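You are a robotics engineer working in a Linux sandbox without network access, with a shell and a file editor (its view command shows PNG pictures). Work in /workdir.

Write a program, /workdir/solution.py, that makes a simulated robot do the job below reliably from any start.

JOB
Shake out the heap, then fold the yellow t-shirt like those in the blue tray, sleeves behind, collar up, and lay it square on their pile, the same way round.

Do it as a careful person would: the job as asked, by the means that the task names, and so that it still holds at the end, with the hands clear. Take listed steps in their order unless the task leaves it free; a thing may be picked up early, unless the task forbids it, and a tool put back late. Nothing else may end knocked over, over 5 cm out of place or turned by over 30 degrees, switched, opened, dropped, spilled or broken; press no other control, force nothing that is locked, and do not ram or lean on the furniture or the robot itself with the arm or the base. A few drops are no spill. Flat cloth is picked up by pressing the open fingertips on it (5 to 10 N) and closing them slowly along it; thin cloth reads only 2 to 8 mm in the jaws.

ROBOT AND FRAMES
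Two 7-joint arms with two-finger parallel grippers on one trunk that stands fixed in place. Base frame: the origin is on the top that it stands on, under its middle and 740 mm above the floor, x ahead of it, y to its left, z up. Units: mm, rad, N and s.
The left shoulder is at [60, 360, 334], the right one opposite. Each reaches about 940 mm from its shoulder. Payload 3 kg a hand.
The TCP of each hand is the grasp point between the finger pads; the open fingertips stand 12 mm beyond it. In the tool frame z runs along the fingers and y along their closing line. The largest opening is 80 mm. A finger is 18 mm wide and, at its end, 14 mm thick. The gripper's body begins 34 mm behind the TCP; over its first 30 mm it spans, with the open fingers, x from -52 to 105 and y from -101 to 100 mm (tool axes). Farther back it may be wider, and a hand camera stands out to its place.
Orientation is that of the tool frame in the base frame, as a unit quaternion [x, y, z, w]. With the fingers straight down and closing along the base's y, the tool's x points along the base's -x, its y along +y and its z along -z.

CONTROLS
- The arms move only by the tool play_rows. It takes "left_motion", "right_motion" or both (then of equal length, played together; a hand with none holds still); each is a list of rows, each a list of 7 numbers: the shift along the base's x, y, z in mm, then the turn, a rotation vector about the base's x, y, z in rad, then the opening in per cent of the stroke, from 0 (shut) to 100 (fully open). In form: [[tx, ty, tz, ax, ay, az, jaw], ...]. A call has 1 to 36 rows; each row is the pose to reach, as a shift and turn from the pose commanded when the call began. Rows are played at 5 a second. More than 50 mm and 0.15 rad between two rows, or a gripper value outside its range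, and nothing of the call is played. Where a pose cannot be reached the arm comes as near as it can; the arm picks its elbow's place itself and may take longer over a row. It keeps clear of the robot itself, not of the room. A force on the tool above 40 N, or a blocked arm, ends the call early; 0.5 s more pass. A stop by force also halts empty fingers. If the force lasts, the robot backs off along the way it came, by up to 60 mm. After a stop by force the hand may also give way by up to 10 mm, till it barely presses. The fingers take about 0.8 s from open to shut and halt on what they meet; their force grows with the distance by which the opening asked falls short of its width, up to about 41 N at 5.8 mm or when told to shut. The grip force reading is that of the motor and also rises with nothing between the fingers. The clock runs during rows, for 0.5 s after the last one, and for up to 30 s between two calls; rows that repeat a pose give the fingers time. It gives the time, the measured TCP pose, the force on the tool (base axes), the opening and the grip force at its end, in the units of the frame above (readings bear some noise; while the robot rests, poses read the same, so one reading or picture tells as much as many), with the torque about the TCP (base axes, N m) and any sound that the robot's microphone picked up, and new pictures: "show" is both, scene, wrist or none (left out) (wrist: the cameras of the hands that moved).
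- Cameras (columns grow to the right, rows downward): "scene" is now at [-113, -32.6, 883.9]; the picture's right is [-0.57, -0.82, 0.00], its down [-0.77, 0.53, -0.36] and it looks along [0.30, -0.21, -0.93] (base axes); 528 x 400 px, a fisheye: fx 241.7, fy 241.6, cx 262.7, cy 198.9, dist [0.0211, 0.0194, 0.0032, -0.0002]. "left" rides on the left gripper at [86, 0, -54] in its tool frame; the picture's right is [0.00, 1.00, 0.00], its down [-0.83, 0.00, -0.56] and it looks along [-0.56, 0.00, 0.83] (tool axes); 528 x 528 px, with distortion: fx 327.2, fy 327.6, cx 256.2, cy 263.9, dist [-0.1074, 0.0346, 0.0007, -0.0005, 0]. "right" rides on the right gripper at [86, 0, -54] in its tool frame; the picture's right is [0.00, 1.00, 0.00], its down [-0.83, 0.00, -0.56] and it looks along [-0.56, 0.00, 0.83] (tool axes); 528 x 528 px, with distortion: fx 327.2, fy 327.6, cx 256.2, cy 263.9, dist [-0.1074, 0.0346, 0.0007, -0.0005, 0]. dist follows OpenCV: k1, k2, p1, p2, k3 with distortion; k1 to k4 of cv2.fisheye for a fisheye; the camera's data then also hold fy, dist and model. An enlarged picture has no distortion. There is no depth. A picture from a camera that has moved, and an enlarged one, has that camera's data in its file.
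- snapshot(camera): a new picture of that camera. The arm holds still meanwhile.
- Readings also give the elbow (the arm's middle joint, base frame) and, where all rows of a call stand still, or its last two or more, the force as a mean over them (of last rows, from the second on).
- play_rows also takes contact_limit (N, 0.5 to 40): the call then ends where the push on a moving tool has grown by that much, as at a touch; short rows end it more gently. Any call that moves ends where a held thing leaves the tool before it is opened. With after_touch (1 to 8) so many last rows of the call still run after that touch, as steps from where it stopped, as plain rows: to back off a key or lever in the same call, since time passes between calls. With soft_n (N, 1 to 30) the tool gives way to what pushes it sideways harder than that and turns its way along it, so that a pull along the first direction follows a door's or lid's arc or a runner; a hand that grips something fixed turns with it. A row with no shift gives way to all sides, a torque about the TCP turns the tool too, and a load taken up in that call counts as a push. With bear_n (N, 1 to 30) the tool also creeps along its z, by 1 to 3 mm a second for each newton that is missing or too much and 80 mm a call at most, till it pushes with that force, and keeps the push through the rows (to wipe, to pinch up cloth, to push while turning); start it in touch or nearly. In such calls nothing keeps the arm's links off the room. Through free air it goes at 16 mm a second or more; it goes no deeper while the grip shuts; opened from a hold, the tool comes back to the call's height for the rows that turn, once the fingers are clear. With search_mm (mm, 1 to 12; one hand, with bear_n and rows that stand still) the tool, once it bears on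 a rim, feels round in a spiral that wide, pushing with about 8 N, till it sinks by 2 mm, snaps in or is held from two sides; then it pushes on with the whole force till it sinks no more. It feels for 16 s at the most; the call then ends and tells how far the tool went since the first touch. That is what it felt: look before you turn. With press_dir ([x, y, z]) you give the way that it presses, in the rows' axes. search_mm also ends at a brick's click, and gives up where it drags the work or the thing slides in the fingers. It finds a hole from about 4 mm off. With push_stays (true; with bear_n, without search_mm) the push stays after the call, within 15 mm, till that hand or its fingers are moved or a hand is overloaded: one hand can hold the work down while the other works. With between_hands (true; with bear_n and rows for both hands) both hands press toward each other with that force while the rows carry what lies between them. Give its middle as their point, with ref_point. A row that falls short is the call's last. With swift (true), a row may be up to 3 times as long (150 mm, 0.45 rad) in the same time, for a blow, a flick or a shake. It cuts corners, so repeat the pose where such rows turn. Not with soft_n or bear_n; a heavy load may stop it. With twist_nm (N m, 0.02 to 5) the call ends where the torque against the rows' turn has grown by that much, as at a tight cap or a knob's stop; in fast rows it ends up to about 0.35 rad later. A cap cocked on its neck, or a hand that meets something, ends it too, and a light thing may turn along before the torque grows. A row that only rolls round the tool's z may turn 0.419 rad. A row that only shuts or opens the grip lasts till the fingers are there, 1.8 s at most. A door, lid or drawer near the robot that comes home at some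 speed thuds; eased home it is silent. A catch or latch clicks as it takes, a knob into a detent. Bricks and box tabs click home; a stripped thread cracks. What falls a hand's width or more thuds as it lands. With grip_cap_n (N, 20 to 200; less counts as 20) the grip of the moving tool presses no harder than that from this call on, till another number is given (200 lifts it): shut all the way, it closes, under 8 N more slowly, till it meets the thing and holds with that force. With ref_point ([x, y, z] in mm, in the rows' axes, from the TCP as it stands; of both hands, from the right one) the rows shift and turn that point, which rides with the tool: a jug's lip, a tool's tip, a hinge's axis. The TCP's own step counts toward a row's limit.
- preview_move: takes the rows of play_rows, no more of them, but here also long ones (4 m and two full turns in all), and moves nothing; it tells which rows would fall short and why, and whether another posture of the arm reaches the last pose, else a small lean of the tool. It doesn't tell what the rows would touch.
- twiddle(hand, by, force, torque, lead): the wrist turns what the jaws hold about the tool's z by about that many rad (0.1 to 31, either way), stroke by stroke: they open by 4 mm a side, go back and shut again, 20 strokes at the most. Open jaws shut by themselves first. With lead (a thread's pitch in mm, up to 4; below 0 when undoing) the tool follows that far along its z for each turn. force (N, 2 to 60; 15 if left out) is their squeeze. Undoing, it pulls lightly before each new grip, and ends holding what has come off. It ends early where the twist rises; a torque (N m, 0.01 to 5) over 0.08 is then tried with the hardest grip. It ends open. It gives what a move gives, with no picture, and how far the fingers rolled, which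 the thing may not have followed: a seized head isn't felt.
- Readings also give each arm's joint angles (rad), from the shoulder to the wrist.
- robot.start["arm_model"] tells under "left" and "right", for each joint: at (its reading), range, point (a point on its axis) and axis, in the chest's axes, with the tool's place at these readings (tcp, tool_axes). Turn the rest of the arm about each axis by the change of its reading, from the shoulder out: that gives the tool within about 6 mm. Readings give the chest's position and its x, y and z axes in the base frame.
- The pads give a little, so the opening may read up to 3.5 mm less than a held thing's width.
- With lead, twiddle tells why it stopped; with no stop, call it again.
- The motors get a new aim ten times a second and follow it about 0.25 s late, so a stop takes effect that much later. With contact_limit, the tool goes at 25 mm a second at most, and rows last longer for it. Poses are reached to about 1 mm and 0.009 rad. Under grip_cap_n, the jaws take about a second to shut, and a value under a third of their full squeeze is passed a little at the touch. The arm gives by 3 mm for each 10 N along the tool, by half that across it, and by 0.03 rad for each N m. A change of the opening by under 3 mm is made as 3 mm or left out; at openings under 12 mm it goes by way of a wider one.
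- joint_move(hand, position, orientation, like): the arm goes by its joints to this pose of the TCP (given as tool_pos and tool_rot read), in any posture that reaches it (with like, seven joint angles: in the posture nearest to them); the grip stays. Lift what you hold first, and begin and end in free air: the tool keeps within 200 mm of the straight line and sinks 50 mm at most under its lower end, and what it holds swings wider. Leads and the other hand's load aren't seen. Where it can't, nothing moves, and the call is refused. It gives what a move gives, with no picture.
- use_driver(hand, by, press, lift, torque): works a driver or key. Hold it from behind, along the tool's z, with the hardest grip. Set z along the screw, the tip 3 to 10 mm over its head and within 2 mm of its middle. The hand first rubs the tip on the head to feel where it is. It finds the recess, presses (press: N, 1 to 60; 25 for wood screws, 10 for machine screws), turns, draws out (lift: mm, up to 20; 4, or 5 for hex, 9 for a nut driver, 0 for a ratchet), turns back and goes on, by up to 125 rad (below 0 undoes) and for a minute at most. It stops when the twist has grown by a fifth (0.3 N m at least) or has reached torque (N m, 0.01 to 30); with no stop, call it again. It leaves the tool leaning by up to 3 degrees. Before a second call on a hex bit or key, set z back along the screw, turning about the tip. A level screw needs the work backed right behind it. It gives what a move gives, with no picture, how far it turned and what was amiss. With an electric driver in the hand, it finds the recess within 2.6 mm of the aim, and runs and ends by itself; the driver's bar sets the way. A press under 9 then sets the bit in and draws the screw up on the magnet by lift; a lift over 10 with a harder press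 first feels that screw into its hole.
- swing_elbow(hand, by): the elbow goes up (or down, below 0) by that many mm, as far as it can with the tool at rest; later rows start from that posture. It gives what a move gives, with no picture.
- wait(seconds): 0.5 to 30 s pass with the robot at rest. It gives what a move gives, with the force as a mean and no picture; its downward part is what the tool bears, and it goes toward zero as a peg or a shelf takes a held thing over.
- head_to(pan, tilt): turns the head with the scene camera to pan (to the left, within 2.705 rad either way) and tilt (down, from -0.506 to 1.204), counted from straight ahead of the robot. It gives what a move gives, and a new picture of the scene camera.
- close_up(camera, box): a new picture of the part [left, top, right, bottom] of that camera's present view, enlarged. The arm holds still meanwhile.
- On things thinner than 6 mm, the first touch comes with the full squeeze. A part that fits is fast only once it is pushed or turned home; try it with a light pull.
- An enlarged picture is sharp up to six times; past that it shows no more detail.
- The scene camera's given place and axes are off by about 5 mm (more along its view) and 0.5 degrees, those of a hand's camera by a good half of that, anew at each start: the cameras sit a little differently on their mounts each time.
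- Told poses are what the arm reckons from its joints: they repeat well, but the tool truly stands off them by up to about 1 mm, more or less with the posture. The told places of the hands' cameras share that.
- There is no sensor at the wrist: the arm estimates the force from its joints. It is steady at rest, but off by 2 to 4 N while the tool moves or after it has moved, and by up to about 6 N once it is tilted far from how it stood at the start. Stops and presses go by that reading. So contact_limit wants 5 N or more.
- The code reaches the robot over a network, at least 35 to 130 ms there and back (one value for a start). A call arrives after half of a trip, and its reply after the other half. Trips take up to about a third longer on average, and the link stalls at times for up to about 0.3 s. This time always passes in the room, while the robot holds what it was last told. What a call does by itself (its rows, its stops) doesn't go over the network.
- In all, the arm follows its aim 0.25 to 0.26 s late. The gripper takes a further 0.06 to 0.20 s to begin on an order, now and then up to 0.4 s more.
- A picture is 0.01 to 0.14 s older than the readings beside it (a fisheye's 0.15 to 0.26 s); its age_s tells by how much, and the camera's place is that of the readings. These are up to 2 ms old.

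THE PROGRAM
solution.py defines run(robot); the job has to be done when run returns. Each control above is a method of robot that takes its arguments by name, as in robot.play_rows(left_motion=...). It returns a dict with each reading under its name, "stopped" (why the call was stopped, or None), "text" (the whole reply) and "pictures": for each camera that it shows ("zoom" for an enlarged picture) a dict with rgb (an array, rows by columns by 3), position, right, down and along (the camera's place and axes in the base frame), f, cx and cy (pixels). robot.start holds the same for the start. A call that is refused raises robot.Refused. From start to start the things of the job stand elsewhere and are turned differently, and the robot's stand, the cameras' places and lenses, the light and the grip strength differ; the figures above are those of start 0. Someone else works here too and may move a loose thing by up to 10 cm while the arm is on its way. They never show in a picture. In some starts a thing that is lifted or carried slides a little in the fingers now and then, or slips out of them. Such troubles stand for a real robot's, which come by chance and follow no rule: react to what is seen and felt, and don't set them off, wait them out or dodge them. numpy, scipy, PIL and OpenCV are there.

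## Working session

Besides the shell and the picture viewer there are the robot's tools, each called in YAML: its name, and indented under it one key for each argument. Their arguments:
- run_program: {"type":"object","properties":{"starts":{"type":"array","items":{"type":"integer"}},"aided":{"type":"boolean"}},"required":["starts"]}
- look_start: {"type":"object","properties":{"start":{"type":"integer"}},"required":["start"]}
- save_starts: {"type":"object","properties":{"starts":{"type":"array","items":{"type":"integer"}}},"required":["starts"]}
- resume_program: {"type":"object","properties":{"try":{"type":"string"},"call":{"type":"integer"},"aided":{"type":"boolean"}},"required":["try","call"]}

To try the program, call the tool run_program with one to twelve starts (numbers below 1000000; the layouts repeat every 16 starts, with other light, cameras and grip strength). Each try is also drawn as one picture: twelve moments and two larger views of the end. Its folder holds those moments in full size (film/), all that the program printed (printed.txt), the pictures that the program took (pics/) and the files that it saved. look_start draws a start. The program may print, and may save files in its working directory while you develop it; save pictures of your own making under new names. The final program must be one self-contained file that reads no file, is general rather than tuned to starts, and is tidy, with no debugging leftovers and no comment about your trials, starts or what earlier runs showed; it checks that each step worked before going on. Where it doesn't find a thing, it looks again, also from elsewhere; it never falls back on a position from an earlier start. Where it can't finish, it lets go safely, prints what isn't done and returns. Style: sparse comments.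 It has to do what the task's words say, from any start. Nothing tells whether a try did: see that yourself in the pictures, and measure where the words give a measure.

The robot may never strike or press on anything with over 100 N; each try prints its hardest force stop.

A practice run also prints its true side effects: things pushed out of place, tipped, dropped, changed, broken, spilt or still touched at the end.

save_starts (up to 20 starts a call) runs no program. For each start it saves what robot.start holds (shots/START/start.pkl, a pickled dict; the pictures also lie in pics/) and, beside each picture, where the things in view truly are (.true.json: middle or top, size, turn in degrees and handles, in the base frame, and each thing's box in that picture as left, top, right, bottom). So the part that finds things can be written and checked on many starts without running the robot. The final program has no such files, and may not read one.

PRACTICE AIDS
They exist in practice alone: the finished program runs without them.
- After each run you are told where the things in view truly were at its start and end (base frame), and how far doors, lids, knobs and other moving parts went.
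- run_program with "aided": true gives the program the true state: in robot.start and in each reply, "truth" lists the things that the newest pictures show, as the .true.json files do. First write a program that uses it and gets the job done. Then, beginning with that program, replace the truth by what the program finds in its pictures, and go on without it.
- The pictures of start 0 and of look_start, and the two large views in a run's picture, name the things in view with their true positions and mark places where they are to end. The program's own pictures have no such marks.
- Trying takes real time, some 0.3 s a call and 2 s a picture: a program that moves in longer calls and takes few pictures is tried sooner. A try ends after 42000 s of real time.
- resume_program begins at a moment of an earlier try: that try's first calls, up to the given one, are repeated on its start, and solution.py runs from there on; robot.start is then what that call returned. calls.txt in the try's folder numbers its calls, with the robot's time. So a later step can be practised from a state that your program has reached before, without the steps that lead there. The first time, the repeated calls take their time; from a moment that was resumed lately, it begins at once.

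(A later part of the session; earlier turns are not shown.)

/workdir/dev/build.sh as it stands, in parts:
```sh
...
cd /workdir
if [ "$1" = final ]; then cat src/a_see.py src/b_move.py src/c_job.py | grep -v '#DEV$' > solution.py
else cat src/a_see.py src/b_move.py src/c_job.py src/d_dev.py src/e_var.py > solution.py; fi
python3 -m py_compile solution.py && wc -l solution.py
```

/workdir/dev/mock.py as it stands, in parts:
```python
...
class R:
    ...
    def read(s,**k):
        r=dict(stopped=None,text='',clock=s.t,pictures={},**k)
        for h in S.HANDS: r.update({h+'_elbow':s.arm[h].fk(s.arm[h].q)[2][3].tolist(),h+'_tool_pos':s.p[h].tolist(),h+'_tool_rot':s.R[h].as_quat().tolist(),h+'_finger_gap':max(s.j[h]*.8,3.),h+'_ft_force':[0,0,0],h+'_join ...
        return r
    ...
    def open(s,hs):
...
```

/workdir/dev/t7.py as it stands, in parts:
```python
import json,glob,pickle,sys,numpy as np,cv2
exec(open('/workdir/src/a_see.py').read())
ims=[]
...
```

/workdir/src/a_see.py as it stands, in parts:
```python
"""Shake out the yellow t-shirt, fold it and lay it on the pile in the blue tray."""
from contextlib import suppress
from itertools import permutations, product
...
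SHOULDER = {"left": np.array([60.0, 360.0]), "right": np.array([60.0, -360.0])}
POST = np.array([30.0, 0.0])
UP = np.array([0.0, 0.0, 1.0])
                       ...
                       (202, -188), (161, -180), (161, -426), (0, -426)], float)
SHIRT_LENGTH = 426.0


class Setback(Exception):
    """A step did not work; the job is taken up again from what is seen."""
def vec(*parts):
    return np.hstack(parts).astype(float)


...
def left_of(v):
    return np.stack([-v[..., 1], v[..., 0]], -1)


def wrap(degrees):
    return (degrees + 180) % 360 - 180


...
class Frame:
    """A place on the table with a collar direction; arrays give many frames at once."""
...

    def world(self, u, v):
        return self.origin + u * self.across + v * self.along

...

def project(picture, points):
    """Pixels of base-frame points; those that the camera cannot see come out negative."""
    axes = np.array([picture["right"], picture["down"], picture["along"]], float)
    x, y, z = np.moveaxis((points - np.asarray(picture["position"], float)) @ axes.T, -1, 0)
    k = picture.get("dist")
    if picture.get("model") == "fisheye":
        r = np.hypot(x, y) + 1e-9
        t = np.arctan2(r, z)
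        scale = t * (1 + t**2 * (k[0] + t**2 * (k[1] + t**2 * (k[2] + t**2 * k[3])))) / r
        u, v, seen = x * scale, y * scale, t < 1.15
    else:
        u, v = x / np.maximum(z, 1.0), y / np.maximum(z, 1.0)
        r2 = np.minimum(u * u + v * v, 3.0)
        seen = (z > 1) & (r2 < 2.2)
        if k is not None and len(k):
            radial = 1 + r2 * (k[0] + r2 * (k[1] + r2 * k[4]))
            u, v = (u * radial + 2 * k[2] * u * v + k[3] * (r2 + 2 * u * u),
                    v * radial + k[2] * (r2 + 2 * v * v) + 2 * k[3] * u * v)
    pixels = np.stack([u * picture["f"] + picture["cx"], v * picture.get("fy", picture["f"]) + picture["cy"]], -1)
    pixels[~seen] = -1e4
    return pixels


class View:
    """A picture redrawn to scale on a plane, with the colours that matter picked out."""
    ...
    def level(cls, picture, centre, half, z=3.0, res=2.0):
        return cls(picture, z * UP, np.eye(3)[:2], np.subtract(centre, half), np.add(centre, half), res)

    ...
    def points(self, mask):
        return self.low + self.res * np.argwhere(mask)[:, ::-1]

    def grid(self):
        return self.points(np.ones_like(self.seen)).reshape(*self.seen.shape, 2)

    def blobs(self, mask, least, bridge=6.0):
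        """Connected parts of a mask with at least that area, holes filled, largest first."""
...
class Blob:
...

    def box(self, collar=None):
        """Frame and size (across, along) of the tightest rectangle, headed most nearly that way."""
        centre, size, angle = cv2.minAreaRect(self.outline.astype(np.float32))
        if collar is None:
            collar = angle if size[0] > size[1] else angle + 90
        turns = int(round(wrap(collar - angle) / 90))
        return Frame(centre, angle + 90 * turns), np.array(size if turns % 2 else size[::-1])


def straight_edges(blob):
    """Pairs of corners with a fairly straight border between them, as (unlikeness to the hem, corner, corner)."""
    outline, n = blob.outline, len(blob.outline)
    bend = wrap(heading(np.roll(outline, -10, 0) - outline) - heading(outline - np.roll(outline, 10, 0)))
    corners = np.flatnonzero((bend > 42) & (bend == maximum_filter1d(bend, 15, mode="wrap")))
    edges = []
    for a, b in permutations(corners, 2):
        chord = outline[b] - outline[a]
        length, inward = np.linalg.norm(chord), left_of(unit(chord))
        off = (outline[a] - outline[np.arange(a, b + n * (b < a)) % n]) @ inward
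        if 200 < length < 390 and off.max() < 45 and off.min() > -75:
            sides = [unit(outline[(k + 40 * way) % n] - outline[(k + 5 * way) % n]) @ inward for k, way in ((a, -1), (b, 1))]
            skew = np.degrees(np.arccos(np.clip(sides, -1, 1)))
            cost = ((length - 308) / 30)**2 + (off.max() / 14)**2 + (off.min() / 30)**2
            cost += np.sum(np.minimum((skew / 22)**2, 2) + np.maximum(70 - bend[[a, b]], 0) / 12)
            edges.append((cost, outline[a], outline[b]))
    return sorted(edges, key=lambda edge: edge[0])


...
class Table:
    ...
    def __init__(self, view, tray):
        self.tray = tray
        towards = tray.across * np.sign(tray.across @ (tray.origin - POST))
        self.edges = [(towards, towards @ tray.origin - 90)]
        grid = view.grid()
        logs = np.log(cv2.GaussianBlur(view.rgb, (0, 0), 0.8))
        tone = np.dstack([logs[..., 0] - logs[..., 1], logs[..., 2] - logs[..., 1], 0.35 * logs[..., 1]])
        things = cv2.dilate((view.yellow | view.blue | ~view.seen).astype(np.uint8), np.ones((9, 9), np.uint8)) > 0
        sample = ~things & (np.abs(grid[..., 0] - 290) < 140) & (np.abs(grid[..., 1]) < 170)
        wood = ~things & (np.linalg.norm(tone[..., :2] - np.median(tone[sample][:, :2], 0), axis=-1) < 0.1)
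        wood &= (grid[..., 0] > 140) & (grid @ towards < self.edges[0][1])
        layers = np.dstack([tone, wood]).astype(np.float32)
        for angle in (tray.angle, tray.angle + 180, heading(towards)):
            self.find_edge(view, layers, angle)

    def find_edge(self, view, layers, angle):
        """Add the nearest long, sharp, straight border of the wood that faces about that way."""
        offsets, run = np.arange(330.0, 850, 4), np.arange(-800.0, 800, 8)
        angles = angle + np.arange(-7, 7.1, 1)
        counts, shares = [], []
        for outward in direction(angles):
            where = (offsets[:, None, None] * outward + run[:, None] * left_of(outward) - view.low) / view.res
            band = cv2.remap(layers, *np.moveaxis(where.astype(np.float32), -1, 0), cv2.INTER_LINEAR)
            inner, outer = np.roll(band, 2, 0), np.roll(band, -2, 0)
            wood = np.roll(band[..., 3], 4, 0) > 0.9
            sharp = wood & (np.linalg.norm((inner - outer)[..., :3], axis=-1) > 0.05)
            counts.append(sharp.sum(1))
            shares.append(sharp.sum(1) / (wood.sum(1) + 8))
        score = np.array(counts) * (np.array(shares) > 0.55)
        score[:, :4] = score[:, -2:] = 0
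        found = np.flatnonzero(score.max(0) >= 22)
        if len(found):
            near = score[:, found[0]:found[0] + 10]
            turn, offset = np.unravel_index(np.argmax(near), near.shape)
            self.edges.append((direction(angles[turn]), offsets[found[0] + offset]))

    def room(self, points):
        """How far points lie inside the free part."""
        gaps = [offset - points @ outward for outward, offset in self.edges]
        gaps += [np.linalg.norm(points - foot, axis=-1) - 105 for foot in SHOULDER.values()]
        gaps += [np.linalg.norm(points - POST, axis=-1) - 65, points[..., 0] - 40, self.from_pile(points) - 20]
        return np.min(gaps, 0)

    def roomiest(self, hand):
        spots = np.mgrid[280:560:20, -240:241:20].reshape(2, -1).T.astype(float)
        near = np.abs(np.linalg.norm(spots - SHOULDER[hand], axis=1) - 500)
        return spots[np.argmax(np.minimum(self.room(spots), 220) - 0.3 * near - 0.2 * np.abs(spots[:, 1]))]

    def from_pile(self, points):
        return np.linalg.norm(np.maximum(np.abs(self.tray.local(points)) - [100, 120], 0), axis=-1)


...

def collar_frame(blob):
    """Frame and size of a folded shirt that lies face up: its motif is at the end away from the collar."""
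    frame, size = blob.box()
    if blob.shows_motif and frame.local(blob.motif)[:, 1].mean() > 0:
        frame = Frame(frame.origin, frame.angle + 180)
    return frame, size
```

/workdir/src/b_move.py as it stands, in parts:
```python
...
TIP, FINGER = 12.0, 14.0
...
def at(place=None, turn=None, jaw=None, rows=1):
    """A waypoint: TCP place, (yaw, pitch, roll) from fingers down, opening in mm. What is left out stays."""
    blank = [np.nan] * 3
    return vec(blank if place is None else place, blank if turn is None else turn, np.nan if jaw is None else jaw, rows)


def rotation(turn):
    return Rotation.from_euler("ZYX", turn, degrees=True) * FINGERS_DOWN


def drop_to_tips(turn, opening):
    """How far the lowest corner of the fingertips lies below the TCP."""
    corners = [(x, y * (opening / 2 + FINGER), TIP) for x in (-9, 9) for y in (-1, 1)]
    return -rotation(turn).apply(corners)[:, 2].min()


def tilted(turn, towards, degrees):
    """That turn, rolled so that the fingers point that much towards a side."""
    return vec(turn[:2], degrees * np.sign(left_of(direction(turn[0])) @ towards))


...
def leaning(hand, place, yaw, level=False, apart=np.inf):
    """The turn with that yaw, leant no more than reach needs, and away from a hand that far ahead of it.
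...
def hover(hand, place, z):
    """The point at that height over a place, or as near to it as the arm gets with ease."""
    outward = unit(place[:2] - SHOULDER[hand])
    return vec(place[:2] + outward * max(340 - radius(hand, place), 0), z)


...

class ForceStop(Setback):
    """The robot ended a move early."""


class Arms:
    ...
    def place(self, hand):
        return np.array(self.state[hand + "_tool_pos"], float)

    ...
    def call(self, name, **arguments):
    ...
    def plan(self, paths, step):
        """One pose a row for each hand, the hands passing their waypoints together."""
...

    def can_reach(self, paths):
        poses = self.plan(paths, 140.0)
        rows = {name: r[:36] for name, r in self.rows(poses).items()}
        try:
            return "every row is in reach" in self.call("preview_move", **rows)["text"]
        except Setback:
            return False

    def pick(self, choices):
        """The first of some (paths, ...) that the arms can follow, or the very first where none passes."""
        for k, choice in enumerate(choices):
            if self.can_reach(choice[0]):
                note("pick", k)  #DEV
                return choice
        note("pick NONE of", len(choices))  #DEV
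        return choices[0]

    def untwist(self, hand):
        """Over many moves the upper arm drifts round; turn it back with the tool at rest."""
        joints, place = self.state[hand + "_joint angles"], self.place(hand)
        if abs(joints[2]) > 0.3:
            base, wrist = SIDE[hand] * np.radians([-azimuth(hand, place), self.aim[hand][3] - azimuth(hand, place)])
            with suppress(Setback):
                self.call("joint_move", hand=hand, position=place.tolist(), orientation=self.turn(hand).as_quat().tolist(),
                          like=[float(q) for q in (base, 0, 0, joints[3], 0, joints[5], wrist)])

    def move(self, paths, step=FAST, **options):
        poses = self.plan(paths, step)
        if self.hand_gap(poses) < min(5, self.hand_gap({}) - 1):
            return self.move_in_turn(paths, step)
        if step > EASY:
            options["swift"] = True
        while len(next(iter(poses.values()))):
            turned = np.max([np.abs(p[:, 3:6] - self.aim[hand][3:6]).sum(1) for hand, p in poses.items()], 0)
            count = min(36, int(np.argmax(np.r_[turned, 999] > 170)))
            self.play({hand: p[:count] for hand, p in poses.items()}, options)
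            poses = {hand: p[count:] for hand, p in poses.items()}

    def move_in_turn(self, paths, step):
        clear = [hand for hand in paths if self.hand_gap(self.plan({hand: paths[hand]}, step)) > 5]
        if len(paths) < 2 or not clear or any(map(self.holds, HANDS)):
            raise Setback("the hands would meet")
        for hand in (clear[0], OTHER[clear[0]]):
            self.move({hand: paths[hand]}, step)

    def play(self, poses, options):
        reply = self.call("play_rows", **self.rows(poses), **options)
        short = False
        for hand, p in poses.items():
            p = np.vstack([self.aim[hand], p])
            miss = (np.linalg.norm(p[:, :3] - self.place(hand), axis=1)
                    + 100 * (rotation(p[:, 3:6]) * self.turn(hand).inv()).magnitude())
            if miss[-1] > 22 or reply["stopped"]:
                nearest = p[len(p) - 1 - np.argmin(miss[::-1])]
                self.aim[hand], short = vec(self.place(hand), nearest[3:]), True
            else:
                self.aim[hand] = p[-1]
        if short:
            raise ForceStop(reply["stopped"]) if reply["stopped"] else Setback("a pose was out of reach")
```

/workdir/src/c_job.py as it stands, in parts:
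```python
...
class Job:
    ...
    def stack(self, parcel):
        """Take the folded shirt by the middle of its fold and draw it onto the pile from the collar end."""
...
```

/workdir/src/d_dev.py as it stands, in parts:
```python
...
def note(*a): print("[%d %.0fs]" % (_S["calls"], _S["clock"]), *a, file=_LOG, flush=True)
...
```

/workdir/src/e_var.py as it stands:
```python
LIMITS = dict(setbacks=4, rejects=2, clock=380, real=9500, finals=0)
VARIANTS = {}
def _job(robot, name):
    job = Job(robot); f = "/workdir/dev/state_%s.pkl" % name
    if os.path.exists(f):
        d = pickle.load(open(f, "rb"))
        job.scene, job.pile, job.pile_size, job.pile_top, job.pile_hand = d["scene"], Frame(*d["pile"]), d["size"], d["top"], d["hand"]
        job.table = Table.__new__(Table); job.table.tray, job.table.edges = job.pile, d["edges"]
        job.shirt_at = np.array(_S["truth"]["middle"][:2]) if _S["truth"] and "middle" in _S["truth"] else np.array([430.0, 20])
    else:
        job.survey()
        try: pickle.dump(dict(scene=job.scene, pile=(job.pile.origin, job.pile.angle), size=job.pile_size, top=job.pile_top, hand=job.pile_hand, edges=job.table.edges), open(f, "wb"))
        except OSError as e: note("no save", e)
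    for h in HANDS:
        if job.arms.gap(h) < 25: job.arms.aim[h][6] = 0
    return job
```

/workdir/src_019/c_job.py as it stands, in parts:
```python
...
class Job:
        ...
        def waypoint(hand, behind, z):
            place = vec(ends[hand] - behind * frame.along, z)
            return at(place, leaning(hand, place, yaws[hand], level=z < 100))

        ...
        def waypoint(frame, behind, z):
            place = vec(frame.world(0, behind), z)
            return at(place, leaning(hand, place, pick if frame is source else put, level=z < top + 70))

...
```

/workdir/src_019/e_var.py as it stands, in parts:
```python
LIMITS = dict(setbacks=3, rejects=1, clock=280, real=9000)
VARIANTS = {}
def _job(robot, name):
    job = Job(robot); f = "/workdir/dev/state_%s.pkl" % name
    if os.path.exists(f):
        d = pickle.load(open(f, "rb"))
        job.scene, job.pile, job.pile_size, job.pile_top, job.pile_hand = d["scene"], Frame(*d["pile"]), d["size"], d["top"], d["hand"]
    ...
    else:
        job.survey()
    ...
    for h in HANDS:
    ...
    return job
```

View /workdir/view/m.png

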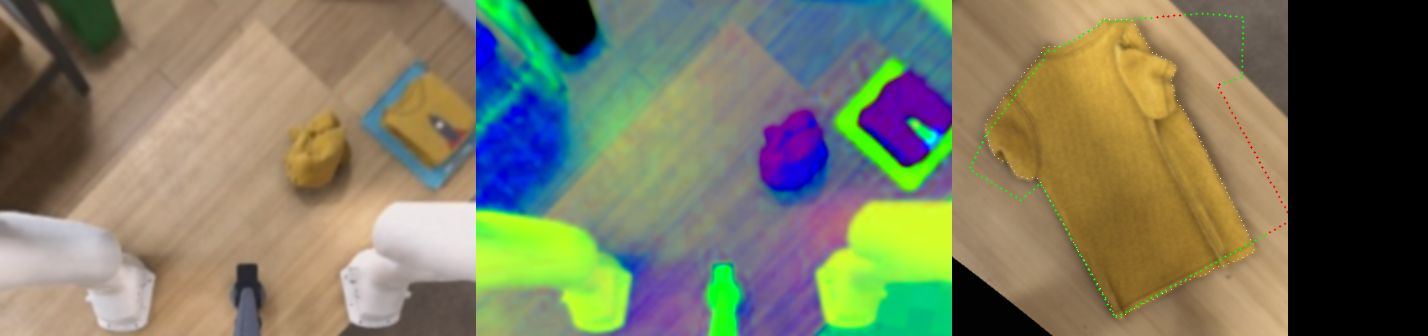

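```bash
cd /workdir && cp -r src src_021 && cat > dev/ed.py <<'EOF'
import os; os.chdir('/workdir')
A, B, C, D = 'src/a_see.py', 'src/b_move.py', 'src/c_job.py', 'src/d_dev.py'
def sub(path, old, new):
    s = open(path).read()
    assert s.count(old) == 1, (path, s.count(old), old[:70])
    open(path, 'w').write(s.replace(old, new))
def between(path, start, end, new):
    s = open(path).read()
    assert s.count(start) == 1, (path, s.count(start), start)
    i = s.index(start); j = s.index(end, i) if end else len(s)
    open(path, 'w').write(s[:i] + new + s[j:])
EOF
PYTHONPATH=dev python3 - <<'EOF'
from ed import *
# ---------- seeing
between(A, '    def world(self, u, v):', 'def project(', '''    def __getitem__(self, index):
        return Frame(self.origin[index], self.angle[index])

    def world(self, u, v):
        return self.origin + u * self.across + v * self.along

    def local(self, points):
        offset = points - self.origin
        return np.stack([np.sum(offset * self.across, -1), np.sum(offset * self.along, -1)], -1)

    def gap(self, points, size):
        """How far points lie outside a rectangle of that size round the origin; inside, below zero."""
        beyond = np.abs(self.local(points)) - np.divide(size, 2)
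        return np.linalg.norm(np.maximum(beyond, 0), axis=-1) + np.minimum(beyond.max(-1), 0)

    def towards(self, other, share):
        return Frame(self.origin + share * (other.origin - self.origin), self.angle + share * wrap(other.angle - self.angle))

    def carried(self, frame, to):
        """Where a frame ends that rides along as this one moves to another."""
        return Frame(to.world(*self.local(frame.origin)), frame.angle + to.angle - self.angle)


''')
between(A, '''        self.tray = tray
        towards = ''', '        grid = view.grid()\n        logs', '''        self.tray, self.edges = tray, []
        towards = tray.across * np.sign(tray.across @ (tray.origin - POST))
''')
between(A, '        wood &= (grid[..., 0] > 140)', '    def find_edge', '''        wood &= (grid[..., 0] > 140) & ((grid - tray.origin) @ towards < -SEAM)
        layers = np.dstack([tone, wood]).astype(np.float32)
        for contrast in (0.05, 0.035, 0.025):
            for angle in () if self.edges else (tray.angle, tray.angle + 180):
                self.find_edge(view, layers, angle, contrast)
        if self.edges:
            towards = left_of(self.edges[0][0]) * np.sign(left_of(self.edges[0][0]) @ towards)
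        self.edges.append((towards, towards @ tray.origin - SEAM))

''')
sub(A, 'def find_edge(self, view, layers, angle):', 'def find_edge(self, view, layers, angle, contrast):')
sub(A, 'axis=-1) > 0.05)', 'axis=-1) > contrast)')
between(A, '    def room(self, points):', '    def roomiest', '''    def inside(self, points):
        return np.min([offset - points @ outward for outward, offset in self.edges], 0)

    @staticmethod
    def from_robot(points):
        gaps = [np.linalg.norm(points - foot, axis=-1) - 105 for foot in SHOULDER.values()]
        return np.min(gaps + [np.linalg.norm(points - POST, axis=-1) - 65, points[..., 0] - 40], 0)

    def room(self, points):
        """How far points lie inside the free part."""
        return np.min([self.inside(points), self.from_robot(points), self.from_pile(points) - 20], 0)

''')
sub(A, 'return np.linalg.norm(np.maximum(np.abs(self.tray.local(points)) - [100, 120], 0), axis=-1)', 'return np.maximum(self.tray.gap(points, (200, 240)), 0)')
sub(A, 'SHIRT_LENGTH = 426.0\n', '''SHIRT_LENGTH = 426.0
RIM = 12.0
SEAM = 90.0  # the top is trusted only up to this far short of the tray's middle
''')
sub(A, 'def collar_frame(blob):', '''def find_tray(pile, collar):
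    """Frame and size of the tray under a pile."""
    view = View.level(pile.view.picture, pile.centre, (240, 240), RIM, 1.0)
    parts = view.blobs(view.blue, 300)
    frame, size = rectangle(np.vstack([part.outline for part in parts]), collar) if parts else (None, 0)
    if np.any(size < pile.box(collar)[1] - 10):
        raise Setback("the tray's rim was not made out")
    return frame, size


def collar_frame(blob):''')
between(A, '    def box(self, collar=None):', 'def straight_edges', '''    def box(self, collar=None):
        return rectangle(self.outline, collar)


def rectangle(points, collar=None):
    """Frame and size (across, along) of the tightest rectangle, headed most nearly that way."""
    centre, size, angle = cv2.minAreaRect(points.astype(np.float32))
    if collar is None:
        collar = angle if size[0] > size[1] else angle + 90
    turns = int(round(wrap(collar - angle) / 90))
    return Frame(centre, angle + 90 * turns), np.array(size if turns % 2 else size[::-1])


''')

# ---------- moving
sub(B, 'class ForceStop(Setback):', '''def joined(*parts):
    return {hand: [waypoint for part in parts for waypoint in part[hand]] for hand in parts[0]}


class Pinch:
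    """At edge points, the inner finger rests on the cloth while the outer one, tilted down to the table, sweeps the edge in."""

    def __init__(self, table, edges, outward, yaws, width=36, over=3, tilt=4, thickness=4):
        self.again = lambda k: Pinch(table, edges, outward, yaws, width + 6 * k, over - 7 * k, tilt / (1 + k), thickness)
        self.approach, self.sweep, self.grips = {}, {}, {}
        self.apart = np.linalg.norm(edges["left"] - edges["right"]) if len(edges) == 2 else np.inf
        across = outward * np.cos(np.radians(tilt))
        clear = max(thickness - (width + FINGER) * np.sin(np.radians(tilt)), 0) + 2
        for hand, edge in edges.items():
            turn = tilted(leaning(hand, vec(edge, TIP), yaws[hand], True, self.apart), -outward, tilt)
            tip = rotation(turn).apply([0, 0, TIP])[:2]
            grip = self.grips[hand] = edge + min(over, table.inside(edge) - FINGER) * outward - width * across
            start, end = (vec(grip + gap / 2 * across - tip, drop_to_tips(turn, gap) + clear) for gap in (width, 1.5 * thickness))
            self.approach[hand] = [at(hover(hand, start, 110), turn, width), at(start + 25 * UP), at(start, rows=2)]
            self.sweep[hand] = [at(rows=3), at(end, jaw=1.5 * thickness, rows=5)]

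    def then(self, *paths):
        return joined(self.approach, self.sweep, *paths)


class ForceStop(Setback):''')
between(B, '    def can_reach(', '    def untwist', '''    def can_reach(self, paths):
        poses = self.plan({hand: [vec(waypoint[:7], 1) for waypoint in path] for hand, path in paths.items()}, 140.0)
        rows = {name: r[:36] for name, r in self.rows(poses).items()}
        try:
            return "every row is in reach" in self.call("preview_move", **rows)["text"]
        except Setback:
            return False

    def pick(self, choices):
        """The first of some (paths, ...) that the arms can follow, if any."""
        choice = next((choice for choice in choices if self.can_reach(choice[0])), None)
        note("pick", [c is choice for c in choices].index(True) if choice else "NONE", "of", len(choices))  #DEV
        return choice

''')
between(B, '''        while len(next(iter(poses.values()))):''', '    def move_in_turn', '''        shortfalls = 0
        while len(next(iter(poses.values()))):
            turned = np.max([np.abs(p[:, 3:6] - self.aim[hand][3:6]).sum(1) for hand, p in poses.items()], 0)
            count = min(36, int(np.argmax(np.r_[turned, 999] > 170)))
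            played = self.play({hand: p[:count] for hand, p in poses.items()}, options)
            poses = {hand: p[played:] for hand, p in poses.items()}
            if played < count:
                shortfalls += 1
                if shortfalls > 6:
                    raise Setback("the way was out of reach")
                poses = self.plan({hand: [vec(pose, 1) for pose in p] for hand, p in poses.items()}, step)

''')
between(B, '    def play(self, poses, options):', None, '''    def play(self, poses, options):
        """Play rows and tell how many were played; one that falls a little short is the last."""
        reply = self.call("play_rows", **self.rows(poses), **options)
        poses = {hand: np.vstack([self.aim[hand], p]) for hand, p in poses.items()}
        miss = np.max([np.linalg.norm(p[:, :3] - self.place(hand), axis=1)
                       + 100 * (rotation(p[:, 3:6]) * self.turn(hand).inv()).magnitude() for hand, p in poses.items()], 0)
        last = len(miss) - 1
        if reply["stopped"]:
            last -= np.argmin(miss[::-1])
        elif short := re.search(r"out of reach.*?row (\\d+)", reply["text"]):
            last = min(int(short[1]), last)
        for hand, p in poses.items():
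            self.aim[hand] = vec(self.place(hand), p[last, 3:]) if reply["stopped"] or miss[last] > 15 else p[last]
        if reply["stopped"]:
            raise ForceStop(reply["stopped"])
        if miss[last] > (22 if last == len(miss) - 1 else 32):
            raise Setback("a pose was out of reach")
        return last
''')
sub(A, 'from contextlib import suppress', 'import re\nfrom contextlib import suppress')
EOF
grep -h "out of reach" runs/021_start{50,53,60}/log.txt | grep play_rows | cut -c1-260 | sort -u | sed -n '1p;4p;9p;12p'; grep -h "out of reach" runs/021_start50/calls.txt | head -2 | cut -c1-300
```

```text
[100 154s]   TEXT play_rows None left hand out of reach, approached as far as the arm can: row 1 (row 1: the arm would meet the other arm; short by 15.0 mm and 0.0 rad)
[126 207s]   TEXT play_rows None right hand out of reach, approached as far as the arm can: row 1 (row 1: the arm is stretched; short by 37.0 mm and 0.0 rad)
[165 262s]   TEXT play_rows None right hand out of reach, approached as far as the arm can: row 10 (row 10: the arm is stretched; short by 13.0 mm and 0.0 rad)
[201 308s]   TEXT play_rows None right hand out of reach, approached as far as the arm can: row 7 (row 7: the arm would meet the robot's body; short by 21.0 mm and 0.017 rad)
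```

```bash
cd /workdir; ls; wc -l src/*.py; cat dev/build.sh; cat dev/ed.py; nproc
```

```text
__pycache__
dev
pics
runs
shots
solution.py
src
src_018
src_019
src_021
start0
view
  391 src/a_see.py
  279 src/b_move.py
  707 src/c_job.py
   90 src/d_dev.py
   16 src/e_var.py
   16 src/e_var_base.py
 1499 total
#!/bin/sh
cd /workdir
if [ "$1" = final ]; then cat src/a_see.py src/b_move.py src/c_job.py | grep -v '#DEV$' > solution.py
else cat src/a_see.py src/b_move.py src/c_job.py src/d_dev.py src/e_var.py > solution.py; fi
python3 -m py_compile solution.py && wc -l solution.py
import os; os.chdir('/workdir')
A, B, C, D = 'src/a_see.py', 'src/b_move.py', 'src/c_job.py', 'src/d_dev.py'
def sub(path, old, new):
    s = open(path).read()
    assert s.count(old) == 1, (path, s.count(old), old[:70])
    open(path, 'w').write(s.replace(old, new))
def between(path, start, end, new):
    s = open(path).read()
    assert s.count(start) == 1, (path, s.count(start), start)
    i = s.index(start); j = s.index(end, i) if end else len(s)
    open(path, 'w').write(s[:i] + new + s[j:])
2
```

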